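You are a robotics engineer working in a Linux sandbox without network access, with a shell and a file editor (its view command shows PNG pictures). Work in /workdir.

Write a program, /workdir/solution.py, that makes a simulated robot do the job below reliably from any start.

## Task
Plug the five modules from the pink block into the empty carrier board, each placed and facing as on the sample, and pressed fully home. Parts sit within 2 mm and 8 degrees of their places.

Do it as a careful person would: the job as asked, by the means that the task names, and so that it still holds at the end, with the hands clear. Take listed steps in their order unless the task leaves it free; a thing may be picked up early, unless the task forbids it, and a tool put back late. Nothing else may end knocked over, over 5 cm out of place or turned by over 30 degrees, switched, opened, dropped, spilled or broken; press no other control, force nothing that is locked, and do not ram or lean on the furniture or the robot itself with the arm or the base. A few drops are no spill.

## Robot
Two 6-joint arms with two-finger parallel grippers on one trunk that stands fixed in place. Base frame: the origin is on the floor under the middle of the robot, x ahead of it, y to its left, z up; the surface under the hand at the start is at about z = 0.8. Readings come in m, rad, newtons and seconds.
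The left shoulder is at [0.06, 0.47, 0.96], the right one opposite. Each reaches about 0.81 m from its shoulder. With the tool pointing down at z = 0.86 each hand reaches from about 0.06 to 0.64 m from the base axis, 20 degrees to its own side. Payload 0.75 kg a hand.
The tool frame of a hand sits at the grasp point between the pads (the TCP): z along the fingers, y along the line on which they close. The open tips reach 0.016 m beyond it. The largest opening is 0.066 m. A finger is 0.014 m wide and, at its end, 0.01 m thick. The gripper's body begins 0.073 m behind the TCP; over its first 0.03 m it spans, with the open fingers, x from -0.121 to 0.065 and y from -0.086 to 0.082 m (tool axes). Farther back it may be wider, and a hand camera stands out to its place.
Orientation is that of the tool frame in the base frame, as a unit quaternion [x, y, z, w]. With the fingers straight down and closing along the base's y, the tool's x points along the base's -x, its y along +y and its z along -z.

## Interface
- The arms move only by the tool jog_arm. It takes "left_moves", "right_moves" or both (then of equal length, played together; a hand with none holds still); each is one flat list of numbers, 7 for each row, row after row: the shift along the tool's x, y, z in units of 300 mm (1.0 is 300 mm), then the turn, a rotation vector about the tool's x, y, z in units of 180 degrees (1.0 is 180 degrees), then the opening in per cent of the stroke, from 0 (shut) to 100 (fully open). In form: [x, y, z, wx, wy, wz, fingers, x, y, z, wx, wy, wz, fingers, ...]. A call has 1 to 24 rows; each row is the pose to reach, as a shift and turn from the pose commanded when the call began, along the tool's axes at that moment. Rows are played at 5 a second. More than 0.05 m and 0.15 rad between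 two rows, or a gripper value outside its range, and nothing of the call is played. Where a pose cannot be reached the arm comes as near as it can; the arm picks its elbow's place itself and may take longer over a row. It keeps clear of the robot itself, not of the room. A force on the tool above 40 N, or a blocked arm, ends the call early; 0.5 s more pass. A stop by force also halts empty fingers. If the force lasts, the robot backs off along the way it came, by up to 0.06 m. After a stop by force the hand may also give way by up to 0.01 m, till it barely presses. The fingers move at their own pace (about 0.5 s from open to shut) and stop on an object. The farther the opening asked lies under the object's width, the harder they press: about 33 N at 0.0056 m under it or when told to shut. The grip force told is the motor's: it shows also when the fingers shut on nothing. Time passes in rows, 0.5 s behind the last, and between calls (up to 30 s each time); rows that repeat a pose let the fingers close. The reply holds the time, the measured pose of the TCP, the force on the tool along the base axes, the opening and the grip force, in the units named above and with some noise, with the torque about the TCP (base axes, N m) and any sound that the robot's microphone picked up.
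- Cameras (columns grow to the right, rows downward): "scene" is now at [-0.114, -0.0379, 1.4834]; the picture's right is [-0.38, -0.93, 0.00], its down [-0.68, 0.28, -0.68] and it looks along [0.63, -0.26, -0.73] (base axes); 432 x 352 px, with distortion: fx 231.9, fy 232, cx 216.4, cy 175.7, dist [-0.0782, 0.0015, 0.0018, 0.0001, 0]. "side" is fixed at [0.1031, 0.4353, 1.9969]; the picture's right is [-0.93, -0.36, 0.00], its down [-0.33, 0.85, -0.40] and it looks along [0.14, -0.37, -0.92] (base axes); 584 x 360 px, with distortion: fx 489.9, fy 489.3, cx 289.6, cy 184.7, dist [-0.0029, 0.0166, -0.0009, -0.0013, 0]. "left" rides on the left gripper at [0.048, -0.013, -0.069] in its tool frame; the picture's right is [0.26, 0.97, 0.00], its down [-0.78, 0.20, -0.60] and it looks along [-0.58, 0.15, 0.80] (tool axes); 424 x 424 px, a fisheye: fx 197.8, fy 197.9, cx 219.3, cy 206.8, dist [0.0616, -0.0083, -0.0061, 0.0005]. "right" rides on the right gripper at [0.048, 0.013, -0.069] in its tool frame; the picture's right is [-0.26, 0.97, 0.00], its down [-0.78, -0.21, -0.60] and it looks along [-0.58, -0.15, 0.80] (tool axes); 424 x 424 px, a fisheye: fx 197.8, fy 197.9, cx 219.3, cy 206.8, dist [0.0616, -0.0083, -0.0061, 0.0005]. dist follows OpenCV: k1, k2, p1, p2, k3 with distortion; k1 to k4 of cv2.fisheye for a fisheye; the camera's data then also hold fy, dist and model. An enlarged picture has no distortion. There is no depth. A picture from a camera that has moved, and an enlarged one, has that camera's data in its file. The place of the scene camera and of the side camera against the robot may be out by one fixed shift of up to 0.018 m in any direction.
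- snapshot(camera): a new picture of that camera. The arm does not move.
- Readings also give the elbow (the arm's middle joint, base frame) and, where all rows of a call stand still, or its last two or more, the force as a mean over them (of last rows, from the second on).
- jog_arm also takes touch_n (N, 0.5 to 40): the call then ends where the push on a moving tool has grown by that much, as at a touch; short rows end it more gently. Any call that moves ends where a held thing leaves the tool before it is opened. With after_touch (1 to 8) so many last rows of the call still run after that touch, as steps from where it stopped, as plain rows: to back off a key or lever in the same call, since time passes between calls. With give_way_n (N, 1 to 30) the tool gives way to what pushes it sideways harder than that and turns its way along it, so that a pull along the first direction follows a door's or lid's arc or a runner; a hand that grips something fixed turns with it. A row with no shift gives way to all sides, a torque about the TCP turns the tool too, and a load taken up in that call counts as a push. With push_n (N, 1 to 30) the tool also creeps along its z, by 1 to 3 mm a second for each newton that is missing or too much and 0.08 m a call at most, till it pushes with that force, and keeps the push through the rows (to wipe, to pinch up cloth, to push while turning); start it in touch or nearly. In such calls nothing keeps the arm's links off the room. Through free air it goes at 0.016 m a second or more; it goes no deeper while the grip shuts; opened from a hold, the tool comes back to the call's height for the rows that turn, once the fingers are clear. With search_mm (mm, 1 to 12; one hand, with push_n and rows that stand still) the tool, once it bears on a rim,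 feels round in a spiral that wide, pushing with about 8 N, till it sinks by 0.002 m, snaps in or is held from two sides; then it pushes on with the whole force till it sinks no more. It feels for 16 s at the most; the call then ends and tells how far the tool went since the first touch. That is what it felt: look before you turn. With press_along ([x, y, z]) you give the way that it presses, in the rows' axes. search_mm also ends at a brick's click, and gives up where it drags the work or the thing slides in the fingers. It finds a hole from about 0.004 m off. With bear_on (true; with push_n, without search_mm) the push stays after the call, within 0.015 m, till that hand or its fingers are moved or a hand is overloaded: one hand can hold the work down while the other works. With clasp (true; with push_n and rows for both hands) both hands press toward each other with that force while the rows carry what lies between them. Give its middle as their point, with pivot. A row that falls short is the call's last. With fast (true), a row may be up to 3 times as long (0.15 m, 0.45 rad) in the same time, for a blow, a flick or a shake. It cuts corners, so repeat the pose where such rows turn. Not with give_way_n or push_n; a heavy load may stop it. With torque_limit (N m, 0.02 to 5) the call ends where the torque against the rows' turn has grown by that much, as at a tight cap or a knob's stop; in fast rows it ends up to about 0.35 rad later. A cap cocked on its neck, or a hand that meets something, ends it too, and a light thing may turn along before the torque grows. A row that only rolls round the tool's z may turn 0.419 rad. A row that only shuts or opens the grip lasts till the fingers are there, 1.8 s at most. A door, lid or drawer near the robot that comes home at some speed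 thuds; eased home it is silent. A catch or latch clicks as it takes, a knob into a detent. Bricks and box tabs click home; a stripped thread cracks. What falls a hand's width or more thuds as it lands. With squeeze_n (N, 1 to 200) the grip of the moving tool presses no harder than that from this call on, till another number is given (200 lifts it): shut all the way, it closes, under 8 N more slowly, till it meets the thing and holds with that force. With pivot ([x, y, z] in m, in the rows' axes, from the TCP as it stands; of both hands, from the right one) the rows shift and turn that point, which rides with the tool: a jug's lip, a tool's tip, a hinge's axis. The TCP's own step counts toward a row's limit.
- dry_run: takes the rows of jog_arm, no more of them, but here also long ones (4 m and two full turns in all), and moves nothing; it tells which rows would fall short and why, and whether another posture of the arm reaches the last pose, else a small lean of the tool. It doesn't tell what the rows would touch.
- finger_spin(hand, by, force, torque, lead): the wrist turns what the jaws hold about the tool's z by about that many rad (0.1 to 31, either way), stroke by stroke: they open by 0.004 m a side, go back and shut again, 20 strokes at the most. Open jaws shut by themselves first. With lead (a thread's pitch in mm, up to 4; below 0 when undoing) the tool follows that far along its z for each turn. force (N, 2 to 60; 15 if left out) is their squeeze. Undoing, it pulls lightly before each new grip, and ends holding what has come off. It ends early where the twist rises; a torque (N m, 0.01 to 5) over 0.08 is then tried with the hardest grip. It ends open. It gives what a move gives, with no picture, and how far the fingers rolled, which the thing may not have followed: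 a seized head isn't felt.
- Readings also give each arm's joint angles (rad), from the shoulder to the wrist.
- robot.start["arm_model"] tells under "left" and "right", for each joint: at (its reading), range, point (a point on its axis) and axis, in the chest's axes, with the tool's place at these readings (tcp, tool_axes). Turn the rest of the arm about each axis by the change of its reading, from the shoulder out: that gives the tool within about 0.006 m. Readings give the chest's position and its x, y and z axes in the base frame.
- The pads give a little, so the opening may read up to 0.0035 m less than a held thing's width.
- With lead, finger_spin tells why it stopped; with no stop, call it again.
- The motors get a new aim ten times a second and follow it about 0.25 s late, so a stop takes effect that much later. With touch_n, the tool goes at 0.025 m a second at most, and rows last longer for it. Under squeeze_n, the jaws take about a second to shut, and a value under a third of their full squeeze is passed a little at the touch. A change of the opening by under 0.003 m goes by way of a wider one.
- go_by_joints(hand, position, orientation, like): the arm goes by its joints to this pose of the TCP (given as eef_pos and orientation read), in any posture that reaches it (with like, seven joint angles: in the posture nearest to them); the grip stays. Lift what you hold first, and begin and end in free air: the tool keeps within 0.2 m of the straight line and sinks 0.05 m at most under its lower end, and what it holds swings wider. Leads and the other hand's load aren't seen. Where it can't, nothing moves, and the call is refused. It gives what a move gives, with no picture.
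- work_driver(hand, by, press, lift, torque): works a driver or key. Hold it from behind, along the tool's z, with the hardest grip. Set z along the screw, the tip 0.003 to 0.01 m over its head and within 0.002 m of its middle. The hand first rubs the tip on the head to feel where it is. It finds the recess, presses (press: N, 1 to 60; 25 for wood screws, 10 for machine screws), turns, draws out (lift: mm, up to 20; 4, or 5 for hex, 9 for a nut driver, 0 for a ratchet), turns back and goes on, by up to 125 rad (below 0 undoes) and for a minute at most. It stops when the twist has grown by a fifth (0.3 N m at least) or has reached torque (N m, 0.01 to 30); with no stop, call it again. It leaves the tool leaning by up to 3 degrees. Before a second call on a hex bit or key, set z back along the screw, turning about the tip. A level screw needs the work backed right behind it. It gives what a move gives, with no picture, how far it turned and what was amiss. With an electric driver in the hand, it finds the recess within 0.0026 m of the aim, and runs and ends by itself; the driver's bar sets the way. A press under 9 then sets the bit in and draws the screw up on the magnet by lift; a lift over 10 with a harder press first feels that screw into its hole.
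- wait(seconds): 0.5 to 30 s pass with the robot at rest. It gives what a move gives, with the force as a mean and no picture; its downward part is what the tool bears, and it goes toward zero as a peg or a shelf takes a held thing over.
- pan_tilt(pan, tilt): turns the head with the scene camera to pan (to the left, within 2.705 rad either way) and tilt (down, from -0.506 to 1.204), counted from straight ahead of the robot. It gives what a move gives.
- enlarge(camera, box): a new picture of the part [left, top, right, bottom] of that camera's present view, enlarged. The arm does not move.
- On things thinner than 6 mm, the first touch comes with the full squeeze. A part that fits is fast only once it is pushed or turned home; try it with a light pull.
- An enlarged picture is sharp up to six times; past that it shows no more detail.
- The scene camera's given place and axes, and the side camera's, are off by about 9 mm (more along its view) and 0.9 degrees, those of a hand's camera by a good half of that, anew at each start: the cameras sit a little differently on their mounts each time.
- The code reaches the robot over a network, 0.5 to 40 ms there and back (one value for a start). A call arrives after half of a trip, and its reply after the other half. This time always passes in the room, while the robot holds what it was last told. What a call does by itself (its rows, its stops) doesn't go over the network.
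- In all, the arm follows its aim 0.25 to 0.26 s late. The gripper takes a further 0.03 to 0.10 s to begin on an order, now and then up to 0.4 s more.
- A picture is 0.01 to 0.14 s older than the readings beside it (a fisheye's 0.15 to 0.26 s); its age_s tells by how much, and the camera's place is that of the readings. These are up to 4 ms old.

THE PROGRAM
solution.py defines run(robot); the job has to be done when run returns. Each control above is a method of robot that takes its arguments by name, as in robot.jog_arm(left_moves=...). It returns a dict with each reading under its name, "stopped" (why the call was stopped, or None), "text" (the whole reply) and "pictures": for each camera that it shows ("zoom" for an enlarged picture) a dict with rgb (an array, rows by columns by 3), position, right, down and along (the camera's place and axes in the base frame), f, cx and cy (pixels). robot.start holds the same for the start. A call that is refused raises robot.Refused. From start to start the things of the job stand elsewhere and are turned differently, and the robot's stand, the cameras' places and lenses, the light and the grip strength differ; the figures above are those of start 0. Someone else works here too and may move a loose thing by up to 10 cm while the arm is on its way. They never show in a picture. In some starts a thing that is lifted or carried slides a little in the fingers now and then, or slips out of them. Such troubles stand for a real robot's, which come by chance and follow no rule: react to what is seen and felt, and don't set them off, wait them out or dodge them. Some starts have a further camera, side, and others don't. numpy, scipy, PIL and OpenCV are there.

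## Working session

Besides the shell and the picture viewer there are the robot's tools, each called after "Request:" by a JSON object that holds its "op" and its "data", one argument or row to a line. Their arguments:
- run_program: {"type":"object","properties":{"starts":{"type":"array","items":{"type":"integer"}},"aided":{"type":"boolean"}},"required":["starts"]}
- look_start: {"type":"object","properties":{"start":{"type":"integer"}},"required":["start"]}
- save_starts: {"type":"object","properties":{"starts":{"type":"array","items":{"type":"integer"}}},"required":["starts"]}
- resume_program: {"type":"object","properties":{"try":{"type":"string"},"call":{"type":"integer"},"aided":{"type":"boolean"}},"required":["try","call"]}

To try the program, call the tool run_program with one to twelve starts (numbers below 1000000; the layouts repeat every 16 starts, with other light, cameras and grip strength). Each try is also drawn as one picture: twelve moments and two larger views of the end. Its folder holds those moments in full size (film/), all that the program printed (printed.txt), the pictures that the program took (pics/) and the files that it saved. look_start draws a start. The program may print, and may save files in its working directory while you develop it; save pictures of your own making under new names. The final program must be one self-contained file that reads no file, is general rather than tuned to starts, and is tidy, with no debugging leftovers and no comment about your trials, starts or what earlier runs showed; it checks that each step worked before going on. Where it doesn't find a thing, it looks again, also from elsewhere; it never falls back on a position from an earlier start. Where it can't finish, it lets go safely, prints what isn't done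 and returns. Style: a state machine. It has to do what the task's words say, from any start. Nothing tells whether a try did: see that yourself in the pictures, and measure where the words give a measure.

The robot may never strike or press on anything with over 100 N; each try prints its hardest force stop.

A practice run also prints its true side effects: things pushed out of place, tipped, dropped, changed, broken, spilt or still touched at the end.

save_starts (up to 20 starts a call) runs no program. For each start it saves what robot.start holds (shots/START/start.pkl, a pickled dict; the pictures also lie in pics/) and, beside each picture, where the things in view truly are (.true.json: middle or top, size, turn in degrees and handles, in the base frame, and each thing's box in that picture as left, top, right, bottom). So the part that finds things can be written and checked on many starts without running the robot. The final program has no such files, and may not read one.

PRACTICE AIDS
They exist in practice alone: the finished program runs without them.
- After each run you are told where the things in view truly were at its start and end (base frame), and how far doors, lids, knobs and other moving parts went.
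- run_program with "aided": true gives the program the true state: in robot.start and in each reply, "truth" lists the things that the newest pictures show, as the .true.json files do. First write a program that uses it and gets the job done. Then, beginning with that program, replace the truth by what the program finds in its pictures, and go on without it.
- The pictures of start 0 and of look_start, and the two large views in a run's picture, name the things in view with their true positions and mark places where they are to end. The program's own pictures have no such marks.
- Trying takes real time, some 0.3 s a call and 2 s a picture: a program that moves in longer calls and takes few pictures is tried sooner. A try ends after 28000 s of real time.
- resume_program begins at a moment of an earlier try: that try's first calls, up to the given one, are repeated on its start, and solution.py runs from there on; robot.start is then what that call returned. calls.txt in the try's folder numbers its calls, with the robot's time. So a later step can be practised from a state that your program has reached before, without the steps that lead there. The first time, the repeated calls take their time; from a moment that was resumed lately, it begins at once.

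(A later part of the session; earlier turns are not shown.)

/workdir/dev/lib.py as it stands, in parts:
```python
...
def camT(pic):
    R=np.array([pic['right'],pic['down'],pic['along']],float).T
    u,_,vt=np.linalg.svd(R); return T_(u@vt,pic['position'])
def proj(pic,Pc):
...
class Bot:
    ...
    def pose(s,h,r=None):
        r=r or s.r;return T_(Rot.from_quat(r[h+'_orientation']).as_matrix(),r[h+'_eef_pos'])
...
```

View /workdir/v/t.png

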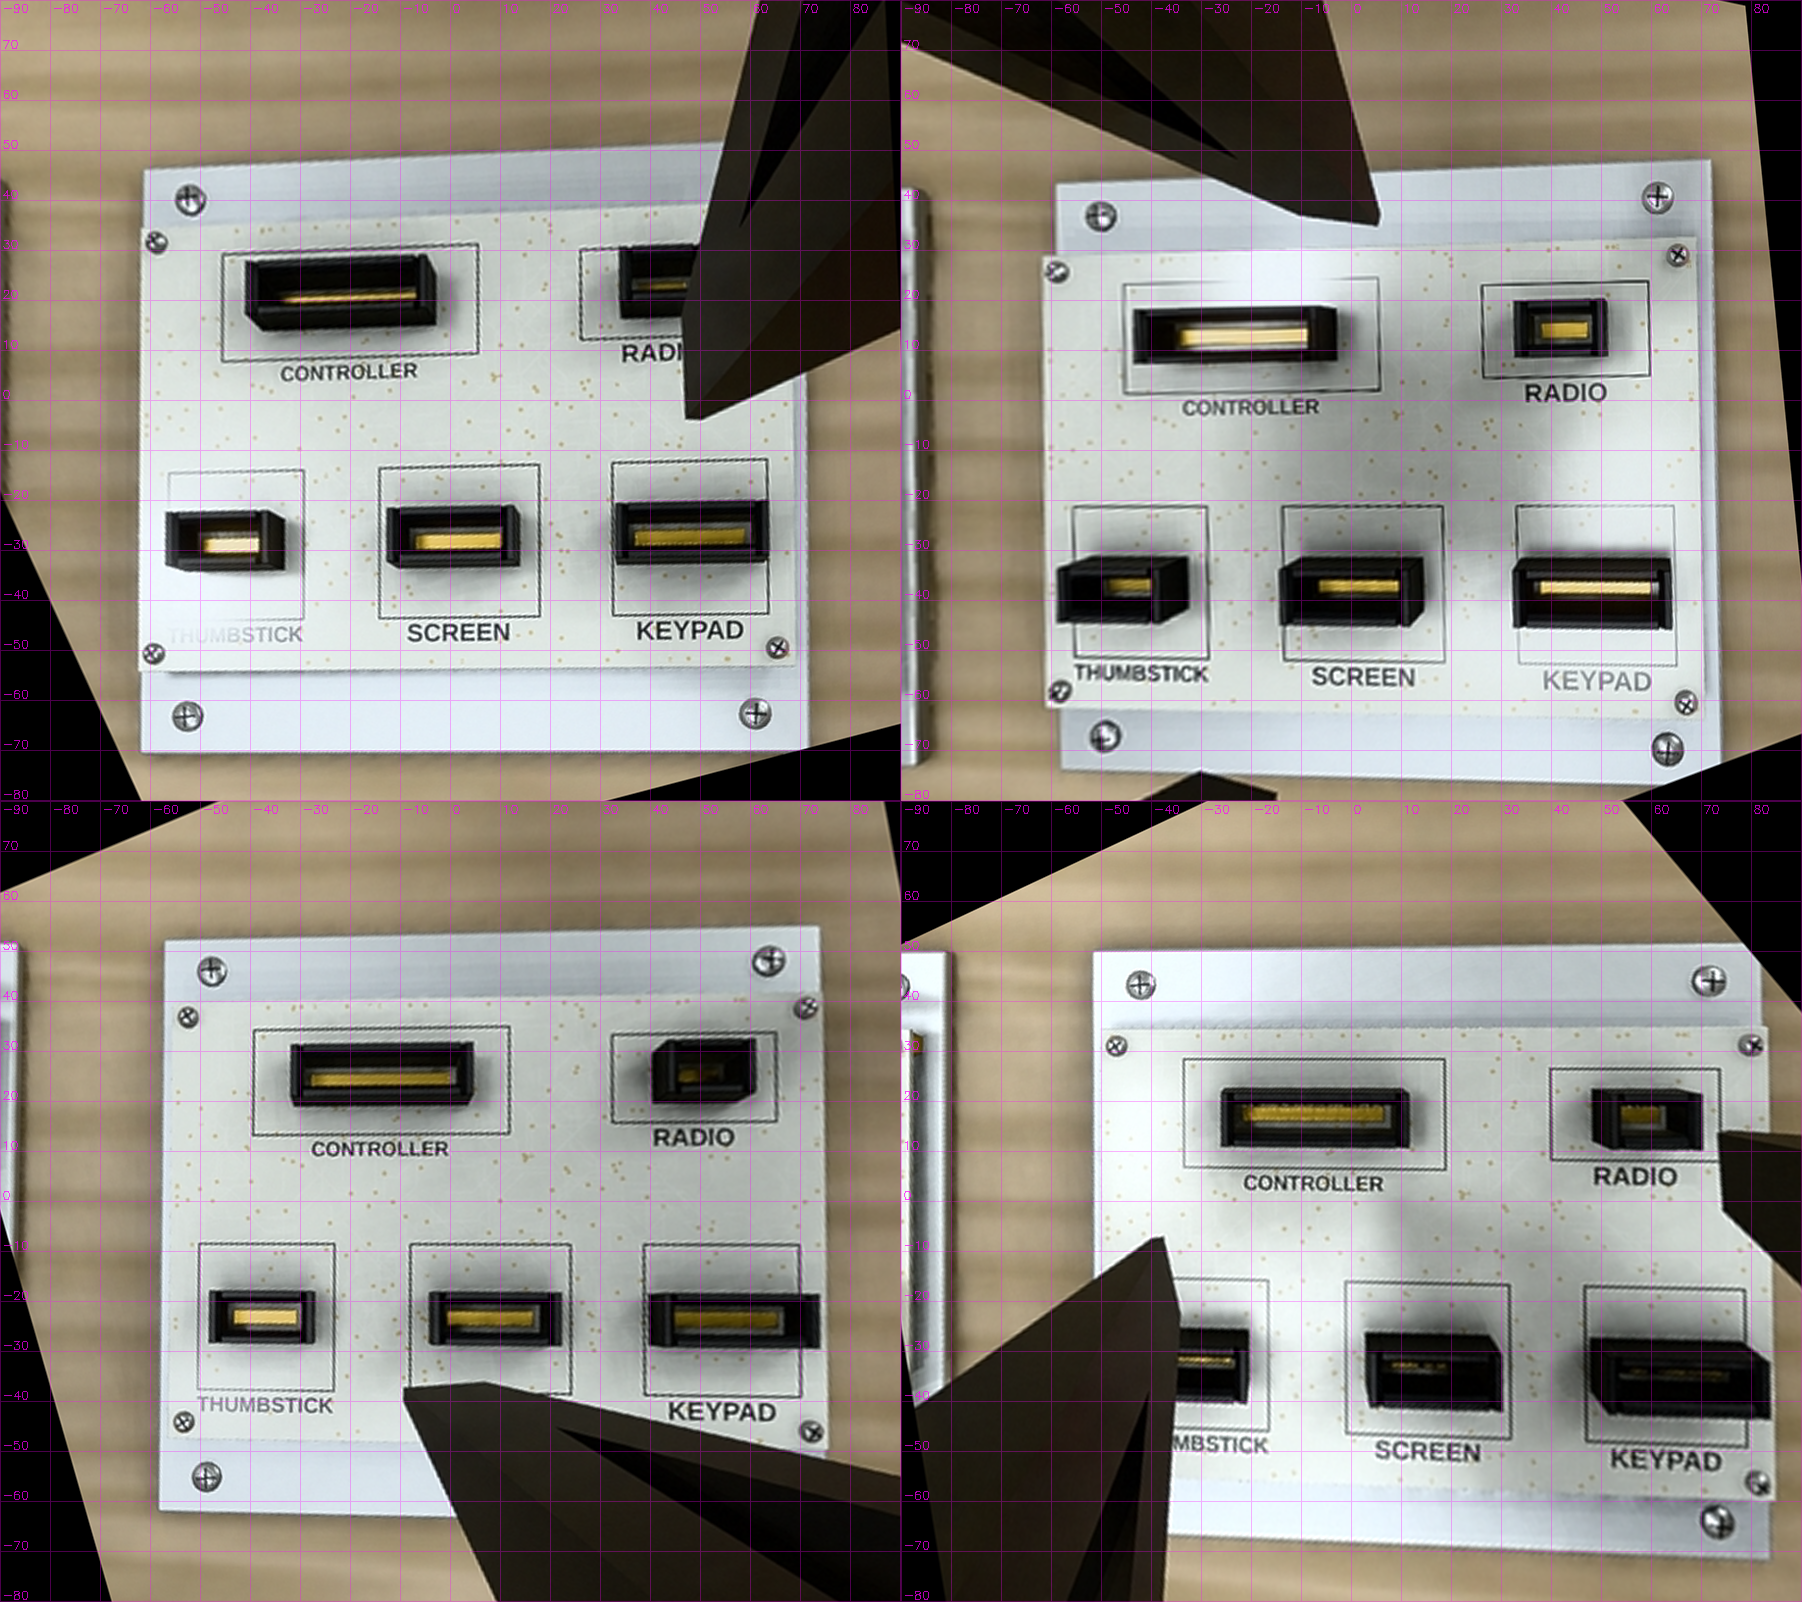

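```bash
cd /workdir; cat > dev/vis.py <<'EOF'
import numpy as np, cv2, math
from scipy.spatial import ConvexHull
from scipy.spatial.transform import Rotation
np.set_printoptions(precision=3,suppress=True,linewidth=200)

def frame(R=np.eye(3), p=(0, 0, 0)):
    T = np.eye(4); T[:3, :3] = R; T[:3, 3] = p
    return T
def inv(T): return frame(T[:3, :3].T, -T[:3, :3].T @ T[:3, 3])
def turn(v): return cv2.Rodrigues(np.asarray(v, float))[0]
def turn_of(R): return Rotation.from_matrix(R).as_rotvec()
def apply(T, P): return np.asarray(P, float) @ T[:3, :3].T + T[:3, 3]
def unit(v): return v / (np.linalg.norm(v, axis=-1, keepdims=True) + 1e-12)

class View:
    def __init__(self, pic):
        self.pic = pic
        self.rgb = np.asarray(pic['rgb'], np.float32)
        u, _, vt = np.linalg.svd(np.array([pic['right'], pic['down'], pic['along']], float).T)
        self.pose = frame(u @ vt, 1000 * np.asarray(pic['position']))
        self.f = np.array([pic['f'], pic.get('fy', pic['f'])])
        self.centre = np.array([pic['cx'], pic['cy']])
        self.size = np.array(self.rgb.shape[1::-1])
    def project(self, P):
        xy, z = P[..., :2], P[..., 2:]
        model, k = self.pic.get('model'), self.pic.get('dist')
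        if model == 'fisheye':
            r = np.linalg.norm(xy, axis=-1, keepdims=True) + 1e-9
            a = np.arctan2(r, z)
            xy = xy / r * a * (1 + k[0] * a**2 + k[1] * a**4 + k[2] * a**6 + k[3] * a**8)
        else:
            xy = xy / np.maximum(z, 1.0)
            if model == 'radial':
                r2 = np.minimum((xy**2).sum(-1, keepdims=True), 3.0)
                xy = xy * (1 + k[0] * r2 + k[1] * r2**2)
        return xy * self.f + self.centre
    def inside(self, uv, margin=0):
        return np.all((uv >= margin) & (uv <= self.size - 1 - margin), axis=-1)
def sample(image, uv):
    uv = uv.astype(np.float32)
    return cv2.remap(image, uv[..., 0], uv[..., 1], cv2.INTER_LINEAR, borderMode=cv2.BORDER_REPLICATE)

PAINT = dict(black=(20,20,20), white=(215,215,210), metal=(175,175,175), plate=(200,205,215), red=(175,25,30), yellow=(210,175,20),
    blue=(20,75,170), green=(20,125,60), purple=(100,30,95), orange=(215,130,40), teal=(35,135,125), gold=(190,160,60), pink=(230,150,160))

def box(x, y, z0, z1, sx, sy):
    return np.array([(x + i * sx / 2, y + j * sy / 2, z) for i in (-1, 1) for j in (-1, 1) for z in (z0, z1)])
def disc(x, y, z0, z1, r, r1=None, n=20):
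    a = np.arange(n) * 2 * np.pi / n
    return np.vstack([np.c_[x + q * np.cos(a), y + q * np.sin(a), np.full(n, z)] for z, q in ((z0, r), (z1, r1 or r))])

class Shape:
    """parts: (vertices, paint, weight); lines: (a, b)"""
    def __init__(self, parts, lines=(), spacing=1.5):
        self.parts = parts
        planes, self.first, rows, verts = [], [], [], []
        base = 0
        for k, (V, paint, weight) in enumerate(parts):
            hull = ConvexHull(V)
            self.first.append(sum(map(len, planes)))
            planes.append(np.unique(hull.equations.round(6), axis=0))
            for f, (tri, others) in enumerate(zip(hull.simplices, hull.neighbors)):
                for c, g in enumerate(others):
                    n1, n2 = hull.equations[f, :3], hull.equations[g, :3]
                    if g > f and n1 @ n2 < 0.9999 and weight:
                        i, j = np.delete(tri, c)
                        n = max(1, int(np.linalg.norm(V[i] - V[j]) / spacing))
                        rows += [(base + i, base + j, (s + 0.5) / n, k, weight, *n1, *n2) for s in range(n)]
            verts.append(V); base += len(V)
        for a, b in lines:
            n = max(1, int(np.linalg.norm(np.subtract(a, b)) / spacing))
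            rows += [(base, base + 1, (s + 0.5) / n, -1, 1, 0, 0, 1, 0, 0, -1) for s in range(n)]
            verts.append([a, b]); base += 2
        self.planes = np.vstack(planes); self.verts = np.vstack(verts)
        rows = np.array(rows).reshape(-1, 11)
        self.i, self.j, self.owner = (rows[:, c].astype(int) for c in (0, 1, 3))
        self.s, self.weight, self.n1, self.n2 = rows[:, 2:3], rows[:, 4], rows[:, 5:8], rows[:, 8:11]
        self.points = self.verts[self.i] * (1 - self.s) + self.verts[self.j] * self.s
        self.along = unit(self.verts[self.j] - self.verts[self.i])
        self.paint = np.array([PAINT[p[1]] for p in parts], float)
    def cast(self, eye, P):
        """first part on the ray from the eye through each point: (mm before the point, part or -1)"""
        length = np.linalg.norm(P - eye, axis=1, keepdims=True)
        slope = (P - eye) / length @ self.planes[:, :3].T
        t = -(self.planes[:, :3] @ eye + self.planes[:, 3]) / np.where(np.abs(slope) < 1e-9, 1e-9, slope)
        enter = np.maximum.reduceat(np.where(slope <= -1e-9, t, -np.inf), self.first, axis=1)
        leave = np.minimum.reduceat(np.where(slope > -1e-9, t, np.inf), self.first, axis=1)
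        enter = np.where((enter < leave - 0.05) & (leave > 0), enter, np.inf)
        first = enter.min(1)
        return length[:, 0] - first, np.where(np.isfinite(first), enter.argmin(1), -1)

def opponent(c, lum=0.4):
    r, g, b = c[..., 0], c[..., 1], c[..., 2]
    return np.stack([lum * (r + g + b) / 1.732, (r - g) / 1.414, (r + g - 2 * b) / 2.449], -1)
def tone(c):
    """colour with most of the shading taken out"""
    s = c.sum(-1, keepdims=True) / 3 + 30
    o = opponent(c) / s
    o[..., 0] = 0.6 * np.log(s[..., 0])
    return o

def outline(view, shape, T, screens=()):
    eye = inv(T)[:3, 3]
    ray = shape.points - eye
    f1, f2 = (shape.n1 * ray).sum(1), (shape.n2 * ray).sum(1)
    idx = np.flatnonzero(f1 * f2 < 0)
    idx = idx[view.inside(view.project(apply(T, shape.points[idx])), 4)]
    P = shape.points[idx]
    out = unit(np.cross(shape.along[idx], P - eye))
    side = (out * (shape.n1[idx] + shape.n2[idx])).sum(1)
    out *= np.where(side < 0, -1, 1)[:, None]
    scale = np.linalg.norm(P - eye, axis=1, keepdims=True) / view.f[0]
    line = shape.owner[idx] < 0
    depth, behind = shape.cast(eye, P + out * scale * 2.0)
    ok = shape.cast(eye, P + out * 0.05)[0] < 0.3 + 3 * line
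    ok &= np.where(line, shape.cast(eye, P - out * scale * 3)[1] == shape.cast(eye, P + out * scale * 3)[1], True)
    inner = shape.paint[shape.owner[idx]]
    outer = np.where(behind[:, None] >= 0, shape.paint[behind], np.nan)
    ok &= np.where(line, outer.sum(1) > 400, ~(np.abs(inner - outer).sum(1) < 60))
    for other, To, margin in screens:
        M = inv(To) @ T
        for d in (-margin, margin):
            ok &= other.cast(apply(M, eye), apply(M, P + out * d))[0] < -1e-3 - 0
    idx, P, out, inner, outer = idx[ok], P[ok], out[ok], inner[ok], outer[ok]
    uv = view.project(apply(T, P))
    tang = unit(view.project(apply(T, P + 0.1 * shape.along[idx])) - uv)
    normal = np.c_[tang[:, 1], -tang[:, 0]]
    normal *= np.sign(((view.project(apply(T, P + 0.1 * out)) - uv) * normal).sum(1))[:, None]
    return idx, uv, normal, inner, outer

def find_edges(view, shape, T, reach, screens=(), keep=3):
    idx, uv, normal, inner, outer = outline(view, shape, T, screens)
    if len(idx) < 8: return idx, uv, normal, np.zeros((len(idx), keep)), np.zeros((len(idx), keep))
    t = np.arange(-reach - 3, reach + 3.01, 0.5)
    tang = np.c_[-normal[:, 1], normal[:, 0]]
    grid = uv[:, None] + t[None, :, None] * normal[:, None]
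    prof = sum(sample(view.rgb, grid + d * tang[:, None]) for d in (-1.5, -0.5, 0.5, 1.5)) / 4
    at = lambda d: prof[:, 6 + d: len(t) - 6 + d]
    t = t[6:-6]
    ci, co = (at(-3) + at(-4)) / 2, (at(3) + at(4)) / 2
    want = tone(inner)[:, None] - np.where(np.isnan(outer[:, None]), tone(co), tone(np.nan_to_num(outer))[:, None])
    match = ((tone(ci) - tone(co)) * unit(want)).sum(-1)
    slope = ((at(-1) - at(1)) * unit(ci - co)).sum(-1)
    strength = np.minimum(match / 0.25, 1.0) * np.minimum(slope / 14, 1.0) * (match > 0) * (slope > 0)
    grey = prof.mean(-1); g = lambda d: grey[:, 6 + d: grey.shape[1] - 6 + d]
    flank = np.minimum(g(-5), g(5))
    ridge = (g(-3) + g(3)) / 2 - (g(-1) + 2 * g(0) + g(1)) / 4
    line = shape.owner[idx] < 0
    slope[line] = ridge[line]
    strength[line] = np.clip((flank - g(0)) / (0.12 * flank + 4), 0, 1)[line]
    peak = np.zeros_like(slope, bool)
    peak[:, 1:-1] = (slope[:, 1:-1] >= slope[:, :-2]) & (slope[:, 1:-1] > slope[:, 2:])
    rank = np.where(peak, strength + 1e-4 * slope, 0)
    best = np.clip(np.argsort(-rank, axis=1)[:, :keep], 1, len(t) - 2)
    pick = lambda a, d=0: np.take_along_axis(a, best + d, 1)
    a, b, c = pick(slope, -1), pick(slope), pick(slope, 1)
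    offset = t[best] + 0.5 * np.clip(0.5 * (a - c) / np.minimum(a - 2 * b + c, -1e-6), -0.5, 0.5)
    return idx, uv, normal, offset, np.where(pick(rank) > 0.15, pick(strength), 0)

def jacobian(view, T, P, normal):
    Pc = apply(T, P); uv = view.project(Pc)
    G = np.stack([((view.project(Pc + 0.01 * e) - uv) * normal).sum(1) / 0.01 for e in np.eye(3)], 1)
    return np.c_[G, np.cross(Pc - T[:3, 3], G)]

def track(view, shape, T, reaches=(12, 6, 3, 2), screens=(), prior=(30, 0.3)):
    T0 = T
    stiff = np.diag(np.repeat(1 / np.square(prior), 3))
    for reach in reaches:
        idx, uv, normal, offset, strength = find_edges(view, shape, T, reach, screens)
        if len(idx) < 8: return T, 0.0, None
        P = shape.points[idx]; rows = np.arange(len(idx))
        for width in np.geomspace(reach, max(0.5, reach / 5), 6):
            miss = offset - ((view.project(apply(T, P)) - uv) * normal).sum(1)[:, None]
            w = strength / (1 + (miss / width) ** 2) ** 2
            k = w.argmax(1); miss, w = miss[rows, k], w[rows, k] * shape.weight[idx]
            J = jacobian(view, T, P, normal)
            H = J.T @ (J * w[:, None]) / max(width,1)**2 + stiff
            away = np.r_[T[:3, 3] - T0[:3, 3], turn_of(T[:3, :3] @ T0[:3, :3].T)]
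            d = np.linalg.solve(H, J.T @ (w * miss) / max(width,1)**2 - stiff @ away)
            T = frame(turn(d[3:]) @ T[:3, :3], T[:3, 3] + d[:3])
    good = (np.abs(miss) < 1.0) & (strength[rows, k] > 0)
    return T, float(np.average(good, weights=shape.weight[idx])), dict(idx=idx, uv=view.project(apply(T,P)), normal=normal, miss=miss, w=w, good=good, H=H)

def draw(view, shape, T, info=None, s=2, screens=()):
    im = cv2.resize(view.rgb.astype(np.uint8), None, fx=s, fy=s, interpolation=cv2.INTER_CUBIC)
    if info is None:
        idx, uv, *_ = outline(view, shape, T, screens); good = np.ones(len(uv), bool)
    else: uv, good = info['uv'], info['good']
    for p, g in zip(uv, good):
        cv2.circle(im, tuple(int(x) for x in ((p + 0.5) * s - 0.5) * 16), 18, (0, 255, 255) if g else (255, 0, 255), -1, cv2.LINE_AA, 4)
    return im
def wr(n, im): cv2.imwrite('/workdir/v/' + n + '.png', im[:, :, ::-1])
def mosaic(n, ims, cols=3):
    h = max(i.shape[0] for i in ims); w = max(i.shape[1] for i in ims)
    W = np.zeros((h * -(-len(ims) // cols), w * min(cols, len(ims)), 3), np.uint8)
    for k, i in enumerate(ims): W[h * (k // cols):, w * (k % cols):][:i.shape[0], :i.shape[1]] = i
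    wr(n, W)
EOF
cat > dev/ba.py <<'EOF'
from vis import *
import pickle
def pics(run,tag=None):
    L=pickle.load(open(f'/workdir/runs/{run}/log.pkl','rb'));out=[]
    for i,(n,k,r,c,t) in enumerate(L):
        if n=='enlarge' and (tag is None or t==tag): p=r['pictures']['zoom'];p['i']=i;out.append(p)
    return out
def verts(build,th):
    parts,lines=build(th)
    return np.vstack([p[0] for p in parts]+[np.array(l,float) for l in lines])
def bundle(build,th,free,views,poses,iters=(6,4,3,2,2),spacing=1.5,screens=None,sig=2.0):
    th=dict(th);poses=list(poses)
    for reach in iters:
        sh=Shape(*build(th),spacing=spacing); V=verts(build,th)
        dV=[(verts(build,{**th,k:th[k]+1e-3})-V)/1e-3 for k in free]
        n=len(free);H=np.eye(n)/sig**2;g=np.zeros(n);res=[];qs=[];infos=[]
        for vi,v in enumerate(views):
            poses[vi],q,I=track(v,sh,poses[vi],(reach,reach),screens[vi] if screens else ());T=poses[vi];qs.append(q);infos.append(I)
            if I is None: continue
            idx=I['idx']
            _,uv,nor,off,st=find_edges(v,sh,T,reach,screens[vi] if screens else ());idx=_
            w=st/(1+(off/(reach/2.5))**2)**2;k=w.argmax(1);r=np.arange(len(k));m=off[r,k];w=w[r,k]*sh.weight[idx]
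            J=jacobian(v,T,sh.points[idx],nor);s=sh.s[idx]
            K=np.stack([((d[sh.i[idx]]*(1-s)+d[sh.j[idx]]*s)@T[:3,:3].T*J[:,:3]).sum(1) for d in dV],1)
            A=np.linalg.inv(J.T@(J*w[:,None])+1e-6*np.eye(6));B=K.T@(J*w[:,None])
            H+=K.T@(K*w[:,None])-B@A@B.T;g+=K.T@(w*m)-B@A@(J.T@(w*m));res+=list(m[w>0.3])
        d=np.linalg.solve(H,g)
        for k,x in zip(free,d): th[k]+=x
        print('reach',reach,'rms %.3f'%np.std(res),'n',len(res),'q',np.round(qs,2))
    sd=np.sqrt(np.diag(np.linalg.inv(H)))*np.std(res)
    print({k:(round(float(th[k]),2),round(float(s),2)) for k,s in zip(free,sd)})
    return th,poses,sh,infos
def coarse(v,sh,T,span=40,step=3):
    """slide the projected outline over the picture"""
    idx,uv,nor,inner,outer=outline(v,sh,T)
    g=cv2.GaussianBlur(v.rgb.mean(-1),(0,0),2);gx,gy=cv2.Sobel(g,-1,1,0),cv2.Sobel(g,-1,0,1)
    m=(sh.owner[idx]>=0)&(inner.sum(1)<100);uv=uv[m];nor=nor[m]
    D=np.array([(i,j) for i in range(-span,span+1,step) for j in range(-span,span+1,step)],float)
    U=D[:,None]+uv[None];s=np.clip(sample(gx,U)*nor[:,0]+sample(gy,U)*nor[:,1],-100,100).sum(1)
    d=D[s.argmax()];z=T[2,3]
    return frame(T[:3,:3],T[:3,3]+np.r_[d*z/v.f[0],0])
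EOF
cat > dev/fit_board.py <<'EOF'
from ba import *
N=['red','blue','yellow','purple','green']
th=dict(H=8.,sw=9.5,pw=130.,ph=88.,Pw=140.,Ph=124.,Pz=-7.,Py=0.,Px=0.,px=0.,py=0.)
for n,(x,y,l,a,b) in zip(N,[(-46,-20,19,28,30),(0,-20,24,32,30),(46,-20,29,30,30),(-22,28,34,52,22),(40,28,16,32,18)]):
    th.update({n+'x':x,n+'y':y,n+'l':l,n+'a':a,n+'b':b,n+'ox':0.,n+'oy':0.})
def build(t):
    parts=[(box(t['px'],t['py'],-1.6,0,t['pw'],t['ph']),'white',0.01),(box(t['Px'],t['Py'],t['Pz']-3,t['Pz'],t['Pw'],t['Ph']),'plate',0.3)];lines=[]
    for n in N:
        x,y=t[n+'x'],t[n+'y'];parts.append((box(x+t[n+'ox'],y+t[n+'oy'],0,t['H'],t[n+'l'],t['sw']),'black',1))
        c=[(x+i*t[n+'a']/2,y+j*t[n+'b']/2,0.02) for i,j in((-1,-1),(1,-1),(1,1),(-1,1))]
        lines+=[(c[i],c[(i+1)%4]) for i in range(4)]
    return parts,lines
if __name__=='__main__':
    views=[View(p) for p in pics('003_start0','carrier')]
    W=frame(turn([0,0,-np.pi/2]),[372,80,812])
    sh=Shape(*build(th));poses=[]
    for v in views:
        T=coarse(v,sh,inv(v.pose)@W);T,q,I=track(v,sh,T);poses.append(T);print(q)
    free=[k for k in th if k not in('bluex','bluey','redx','yellowx','yellowy','pw','ph','px','py')]
    free.append('redx')
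    th,poses,sh,infos=bundle(build,th,free,views,poses,iters=(10,8,6,4,3,2,2))
    for v,T in zip(views,poses):
        M=v.pose@T;print(M[:3,3],np.degrees(turn_of(M[:3,:3]@W[:3,:3].T)))
    mosaic('t',[draw(v,sh,T,I) for v,T,I in list(zip(views,poses,infos))[1:5]],2)
    pickle.dump((th,poses),open('/workdir/dev/board.pkl','wb'))
EOF
cd dev; python3 fit_board.py
```

```text
Traceback (most recent call last):
  File "/workdir/dev/fit_board.py", line 18, in <module>
    T=coarse(v,sh,inv(v.pose)@W);T,q,I=track(v,sh,T);poses.append(T);print(q)
                                       ~~~~~^^^^^^^^
  File "/workdir/dev/vis.py", line 169, in track
    idx, uv, normal, offset, strength = find_edges(view, shape, T, reach, screens)
                                        ~~~~~~~~~~^^^^^^^^^^^^^^^^^^^^^^^^^^^^^^^^
  File "/workdir/dev/vis.py", line 149, in find_edges
    slope[line] = ridge[line]
    ~~~~~^^^^^^
ValueError: shape mismatch: value array of shape (342,49) could not be broadcast to indexing result of shape (342,37)
```

View /workdir/v/t.png

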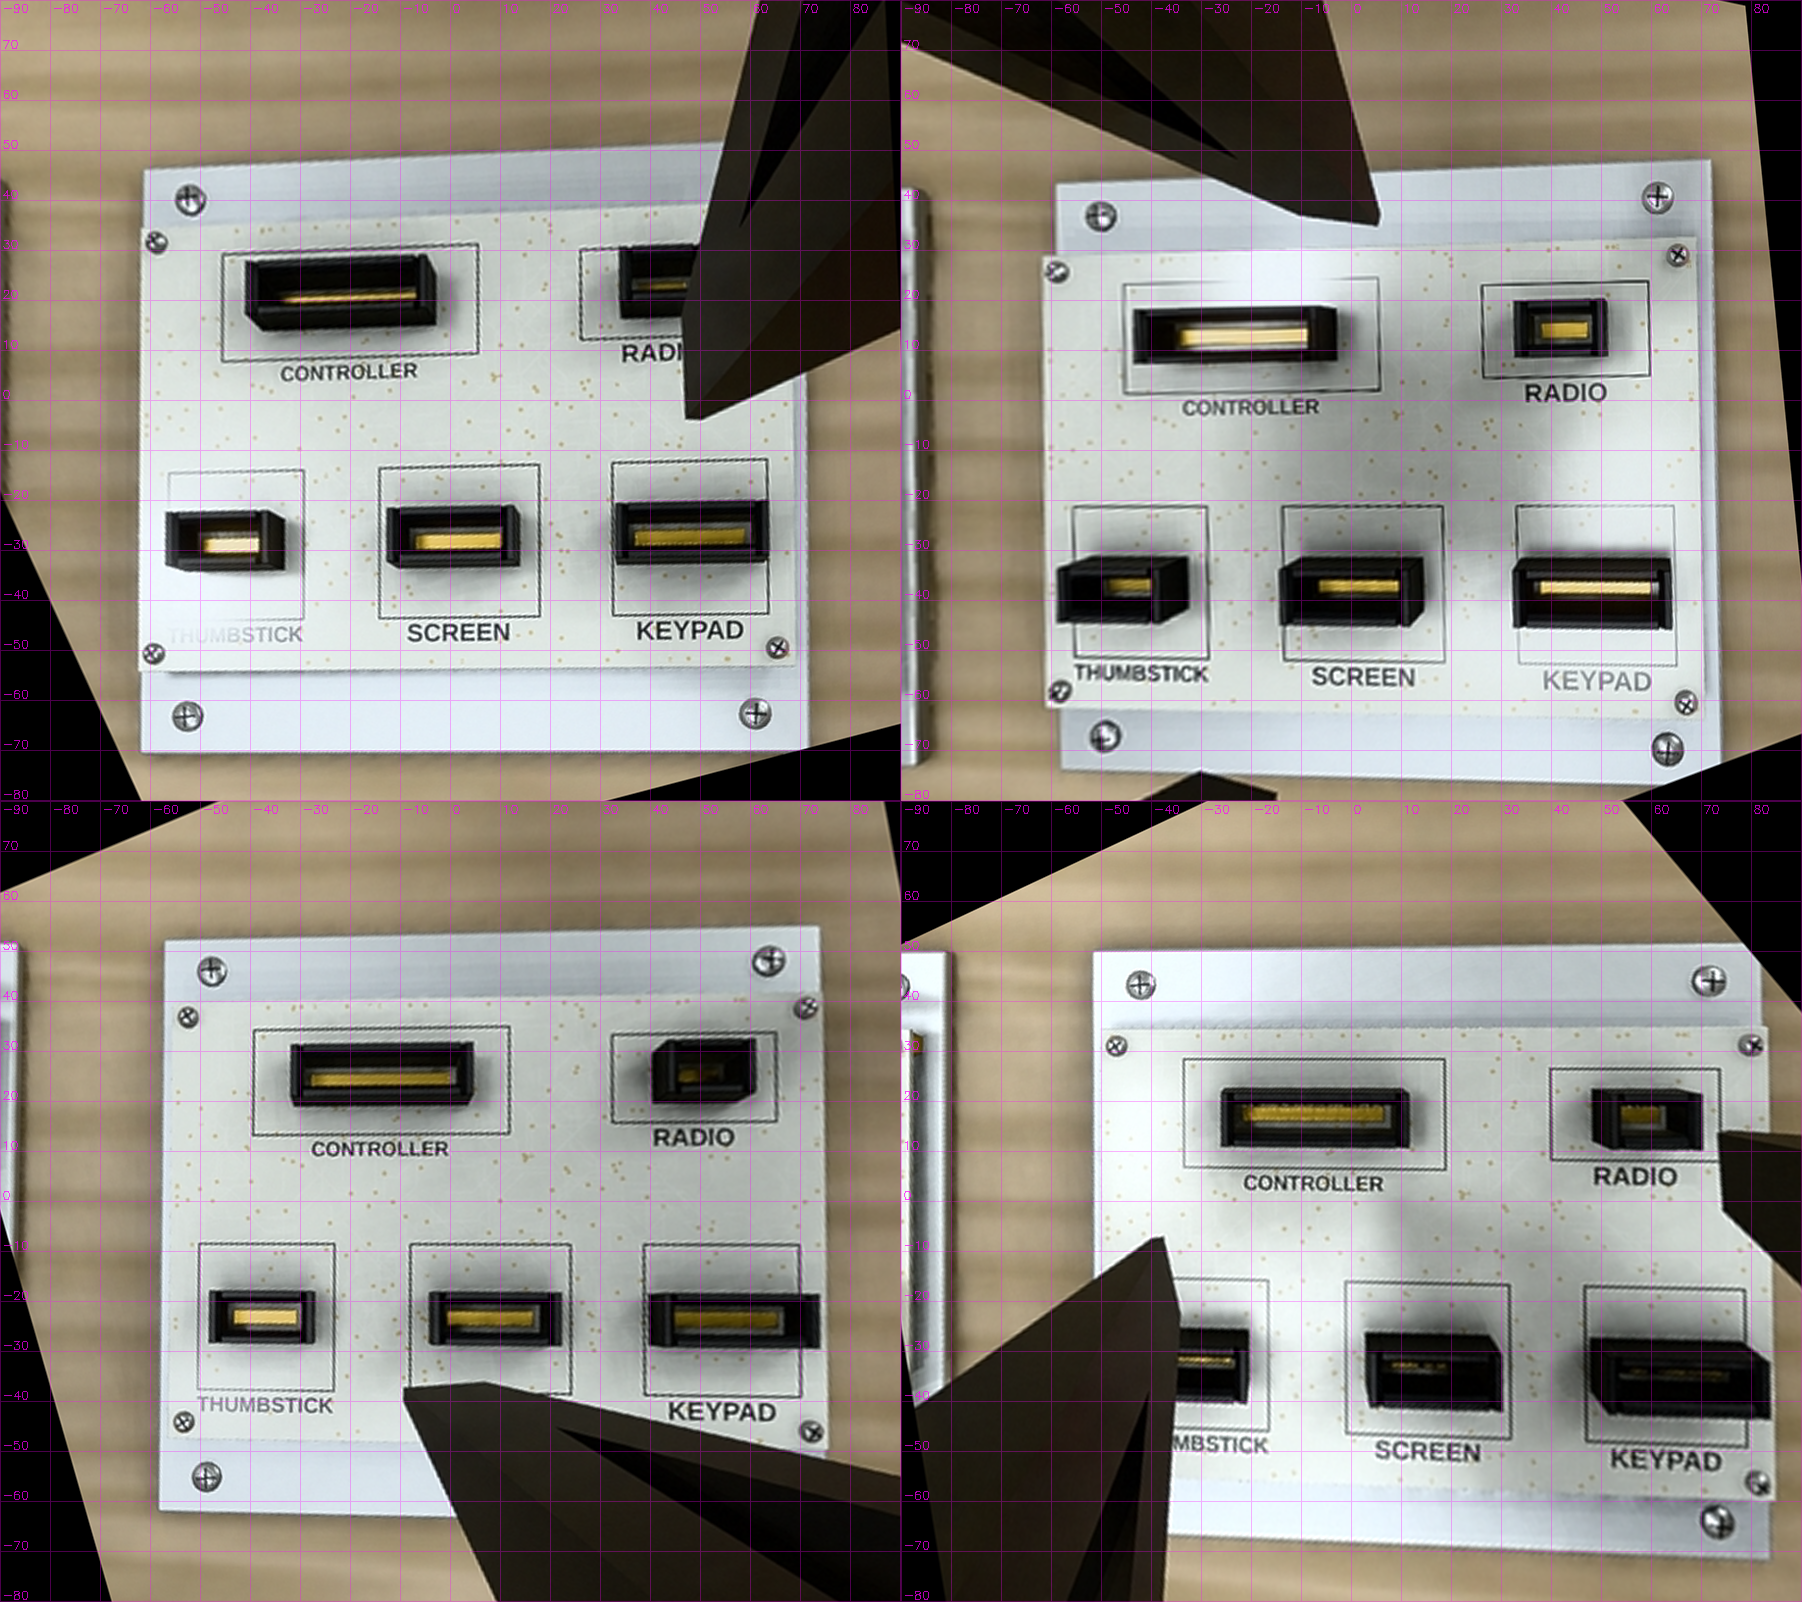

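```bash
cd /workdir/dev; sed -i 's/at = lambda d: prof\[:, 6 + d: len(t) - 6 + d\]/at = lambda d: prof[:, 6 + d: prof.shape[1] - 6 + d]/' vis.py; python3 fit_board.py
```

```text
0.7330965350704779
0.6635035337092036
0.7500938503677544
0.7350854139290407
0.7480203207279384
0.7236201298701298
0.6942425083240843
0.7516503272563836
reach 10 rms 0.877 n 4709 q [0.71 0.66 0.76 0.72 0.78 0.68 0.7  0.71]
reach 8 rms 0.545 n 4721 q [0.84 0.8  0.88 0.89 0.82 0.85 0.88 0.86]
reach 6 rms 0.443 n 4641 q [0.85 0.82 0.93 0.91 0.82 0.83 0.9  0.85]
reach 4 rms 0.325 n 4540 q [0.84 0.88 0.93 0.9  0.84 0.84 0.93 0.85]
reach 3 rms 0.282 n 4476 q [0.84 0.87 0.92 0.9  0.81 0.84 0.93 0.84]
reach 2 rms 0.177 n 4246 q [0.82 0.84 0.94 0.91 0.78 0.84 0.93 0.81]
reach 2 rms 0.172 n 4303 q [0.83 0.85 0.94 0.89 0.79 0.84 0.92 0.82]
{'H': (6.22, 0.02), 'sw': (10.51, 0.01), 'Pw': (140.12, 0.03), 'Ph': (125.38, 0.03), 'Pz': (-7.92, 0.02), 'Py': (0.51, 0.01), 'Px': (0.13, 0.01), 'redy': (-19.97, 0.01), 'redl': (20.8, 0.02), 'reda': (28.35, 0.01), 'redb': (30.39, 0.01), 'redox': (-0.14, 0.01), 'redoy': (0.03, 0.01), 'bluel': (24.63, 0.02), 'bluea': (32.41, 0.01), 'blueb': (30.39, 0.01), 'blueox': (0.02, 0.01), 'blueoy': (0.04, 0.01), 'yellowl': (29.08, 0.02), 'yellowa': (30.39, 0.01), 'yellowb': (30.39, 0.01), 'yellowox': (0.15, 0.01), 'yellowoy': (0.04, 0.01), 'purplex': (-22.51, 0.01), 'purpley': (29.11, 0.01), 'purplel': (36.03, 0.02), 'purplea': (52.93, 0.01), 'purpleb': (22.21, 0.01), 'purpleox': (-0.01, 0.01), 'purpleoy': (0.04, 0.01), 'greenx': (40.89, 0.01), 'greeny': (29.16, 0.01), 'greenl': (16.55, 0.02), 'greena': (32.38, 0.02), 'greenb': (18.11, 0.01), 'greenox': (-0.02, 0.01), 'greenoy': (-0.03, 0.01), 'redx': (-46.02, 0.01)}
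[369.77   86.672 811.706] [-3.941  1.533  0.547]
[371.797  85.24  811.703] [-4.424  1.203  0.706]
[378.174  75.828 813.323] [-3.868  0.776  0.678]
[374.386  76.157 807.559] [-3.918  1.828 -0.319]
[366.146  69.825 811.296] [-4.025  0.845  0.366]
[369.776  83.449 810.995] [-4.224  1.505  0.357]
[362.075  82.336 814.172] [-4.482  0.658  0.983]
[369.628  86.188 811.512] [-3.946  1.531  0.522]
```

View /workdir/v/t.png

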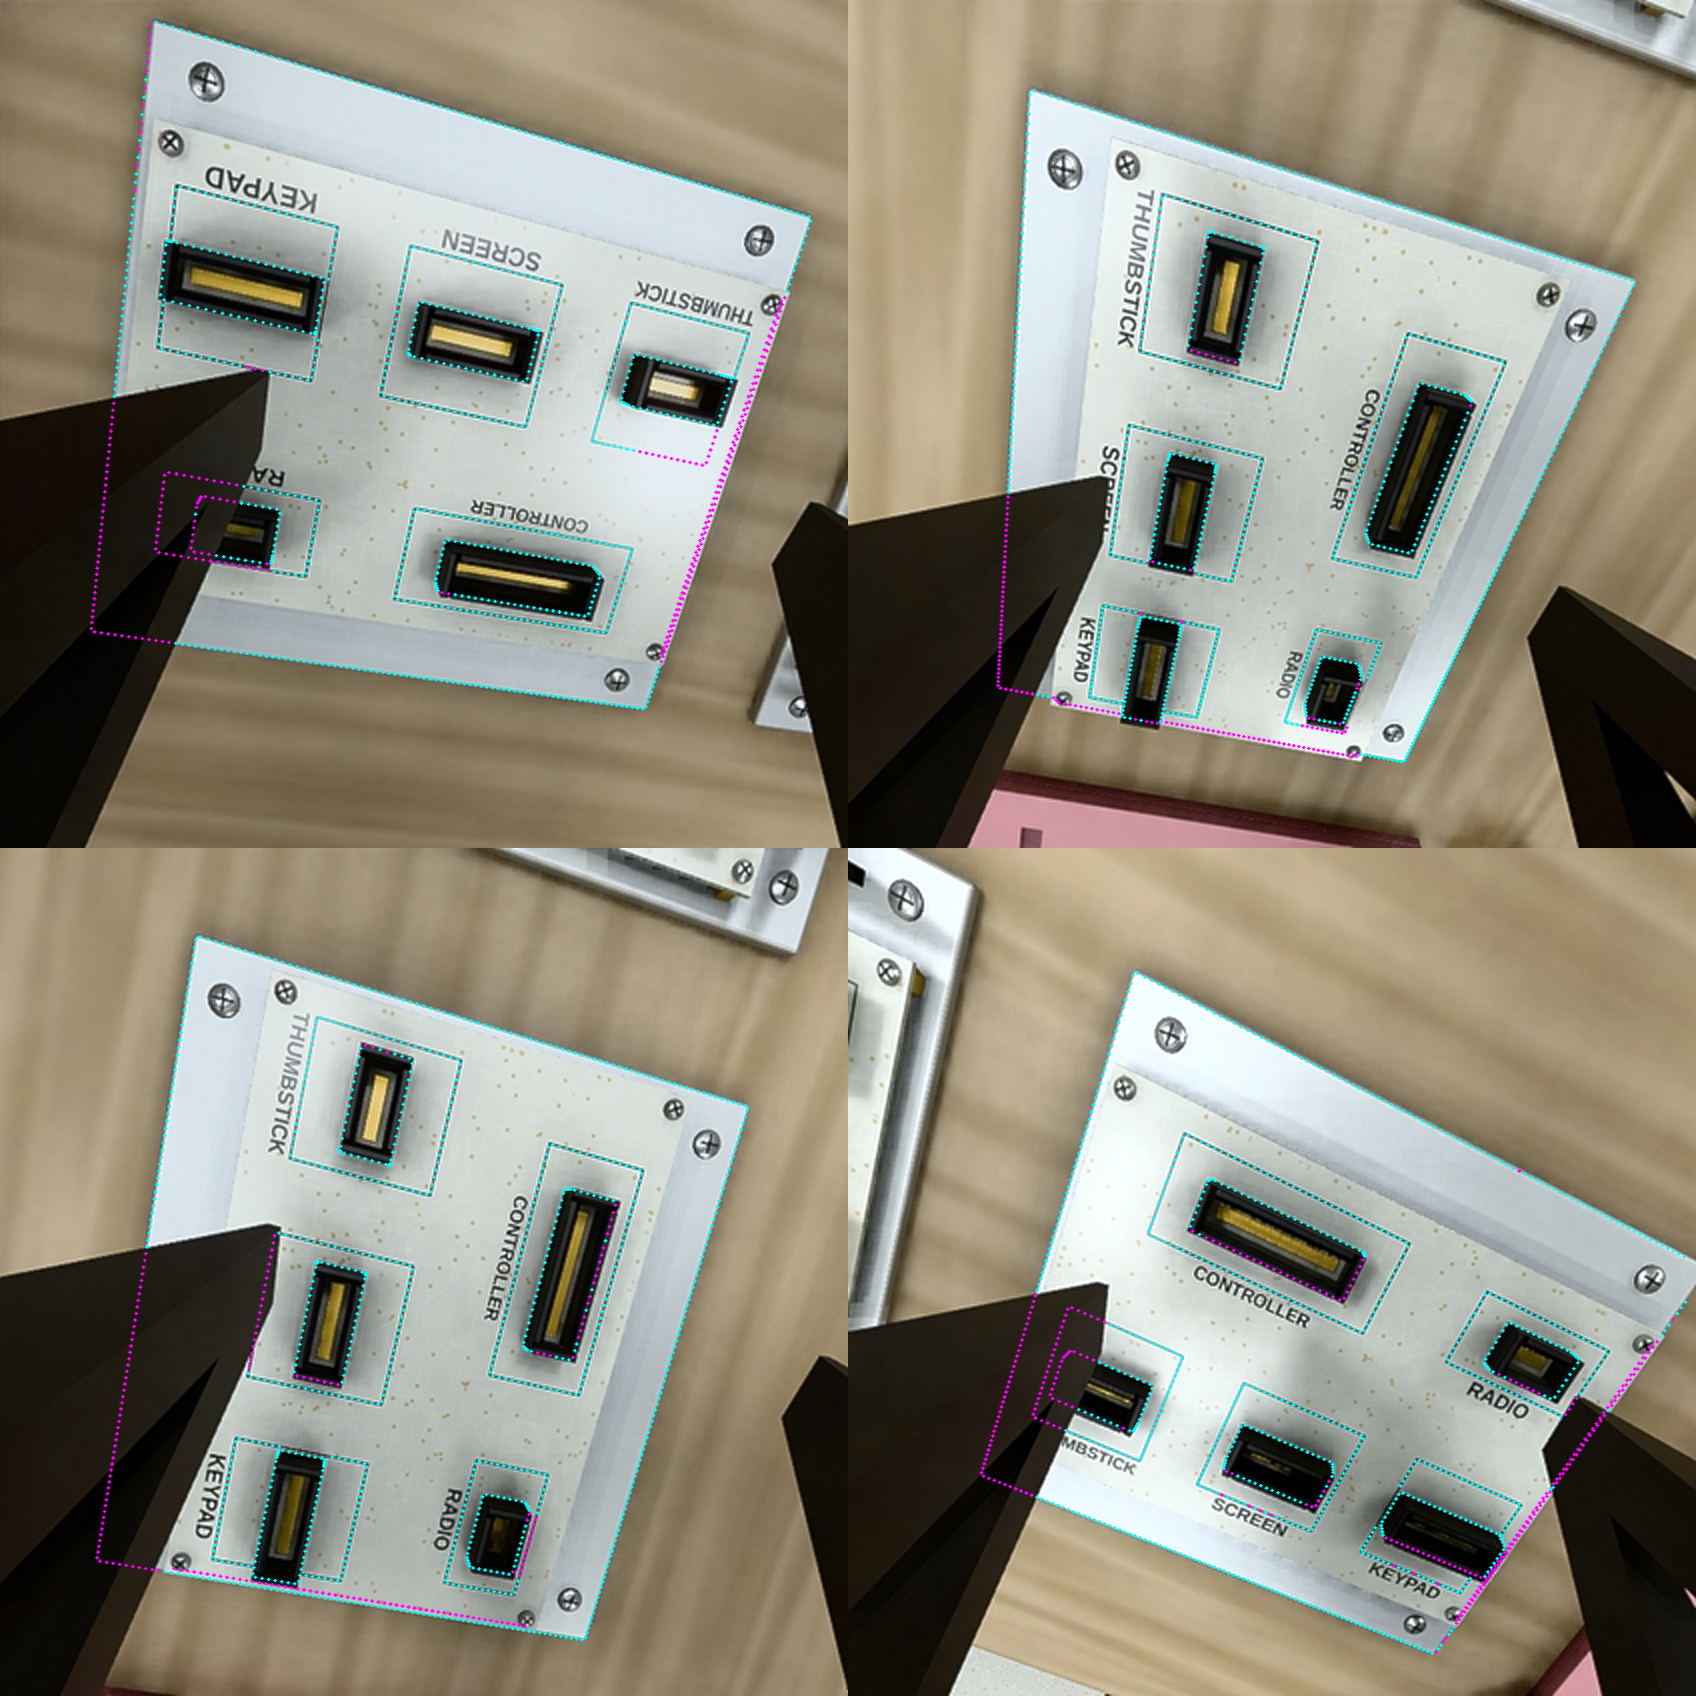

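```bash
cd /workdir/dev; cat > rect2.py <<'EOF'
from fit_board import *
def rectify(v,T,z,ext,s,c=(0,0)):
    xs=np.arange(-ext[0]*s,ext[0]*s+1)/s; ys=-np.arange(-ext[1]*s,ext[1]*s+1)/s
    X,Y=np.meshgrid(xs+c[0],ys+c[1]);P=np.stack([X,Y,np.full(X.shape,z)],-1)
    uv=v.project(apply(T,P)).astype(np.float32)
    return cv2.remap(v.rgb.astype(np.uint8),uv[...,0],uv[...,1],cv2.INTER_CUBIC)
def grid(im,ext,s,step=5):
    im=im.copy();ov=im.copy()
    for x in range(-ext[0]//step*step,ext[0]+1,step):
        u=int((x+ext[0])*s);cv2.line(ov,(u,0),(u,im.shape[0]),(0,255,255),1);cv2.putText(im,str(x),(u+2,12),0,0.4,(255,0,255))
    for y in range(-ext[1]//step*step,ext[1]+1,step):
        v=int((ext[1]-y)*s);cv2.line(ov,(0,v),(im.shape[1],v),(0,255,255),1);cv2.putText(im,str(y),(2,v-2),0,0.4,(255,0,255))
    return cv2.addWeighted(im,0.7,ov,0.3,0)
if __name__=='__main__':
    th,_=pickle.load(open('board.pkl','rb'))
    th['Z']=9.6
    def b2(t):
        parts,lines=build(t)
        for n,(a,b) in zip(N,[(28,30),(32,30),(30,30),(52,22),(32,18)]): parts.append((box(t[n+'x'],t[n+'y'],t['Z']-1.6,t['Z'],a,b),n,1))
        return parts,lines
    sh=Shape(*b2(th));P=pics('003_start0','sample');views=[View(p) for p in P];poses=[]
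    cv=[View(p) for p in pics('003_start0','carrier')]
    for v,c,Tc in zip(views,cv,_):
        W=c.pose@Tc;best=None
        for dy in (145,155,165,175):
          for dx in (-8,0,8):
            T,q,I=track(v,sh,inv(v.pose)@frame(p=[dx,dy,0])@W,(20,12,6,3,2))
            if best is None or q>best[1]:best=(T,q)
        poses.append(best[0]);print(best[1],(v.pose@best[0])[:3,3])
    th,poses,sh,infos=bundle(b2,th,['Z'],views,poses)
    pickle.dump((th,poses),open('sample.pkl','wb'))
    ims=[]
    allp=pics('003_start0')
    for n,ids in zip(N,[(30,38),(29,37),(28,36),(32,40),(31,39)]):
        for i in ids:
            import json,glob
            from PIL import Image
            im=np.array(Image.open(f'/workdir/runs/003_start0/pics/{i:03d}_zoom.png').convert('RGB'))
            p=[p for p in allp if np.array_equal(p['rgb'],im)][0]
            k=max(j for j,q in enumerate(P) if q['i']<p['i'])
            ims.append(grid(rectify(View(p),poses[k],th['Z'],(28,20),10,(th[n+'x'],th[n+'y'])),(28,20),10))
    mosaic('t',ims,4)
EOF
python3 rect2.py
```

```text
0.49644324216010427 [371.733 257.712 812.258]
0.4340022634171222 [374.636 255.602 812.6  ]
0.5750849702404697 [381.036 246.052 814.941]
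0.5671423937722998 [374.694 246.519 811.405]
0.5229416466826539 [369.081 239.956 813.328]
0.4850049931344401 [373.063 253.039 812.297]
0.5859221574479271 [365.532 254.11  816.078]
0.543161012002221 [372.253 256.644 810.492]
reach 6 rms 0.910 n 3185 q [0.47 0.45 0.55 0.6  0.49 0.43 0.55 0.55]
reach 4 rms 0.605 n 3321 q [0.65 0.57 0.67 0.73 0.7  0.61 0.67 0.6 ]
reach 3 rms 0.387 n 3324 q [0.65 0.63 0.78 0.78 0.81 0.7  0.73 0.61]
reach 2 rms 0.262 n 2969 q [0.69 0.64 0.78 0.81 0.81 0.7  0.76 0.66]
reach 2 rms 0.267 n 3012 q [0.69 0.65 0.81 0.81 0.82 0.71 0.76 0.67]
{'Z': (13.78, 0.02)}
```

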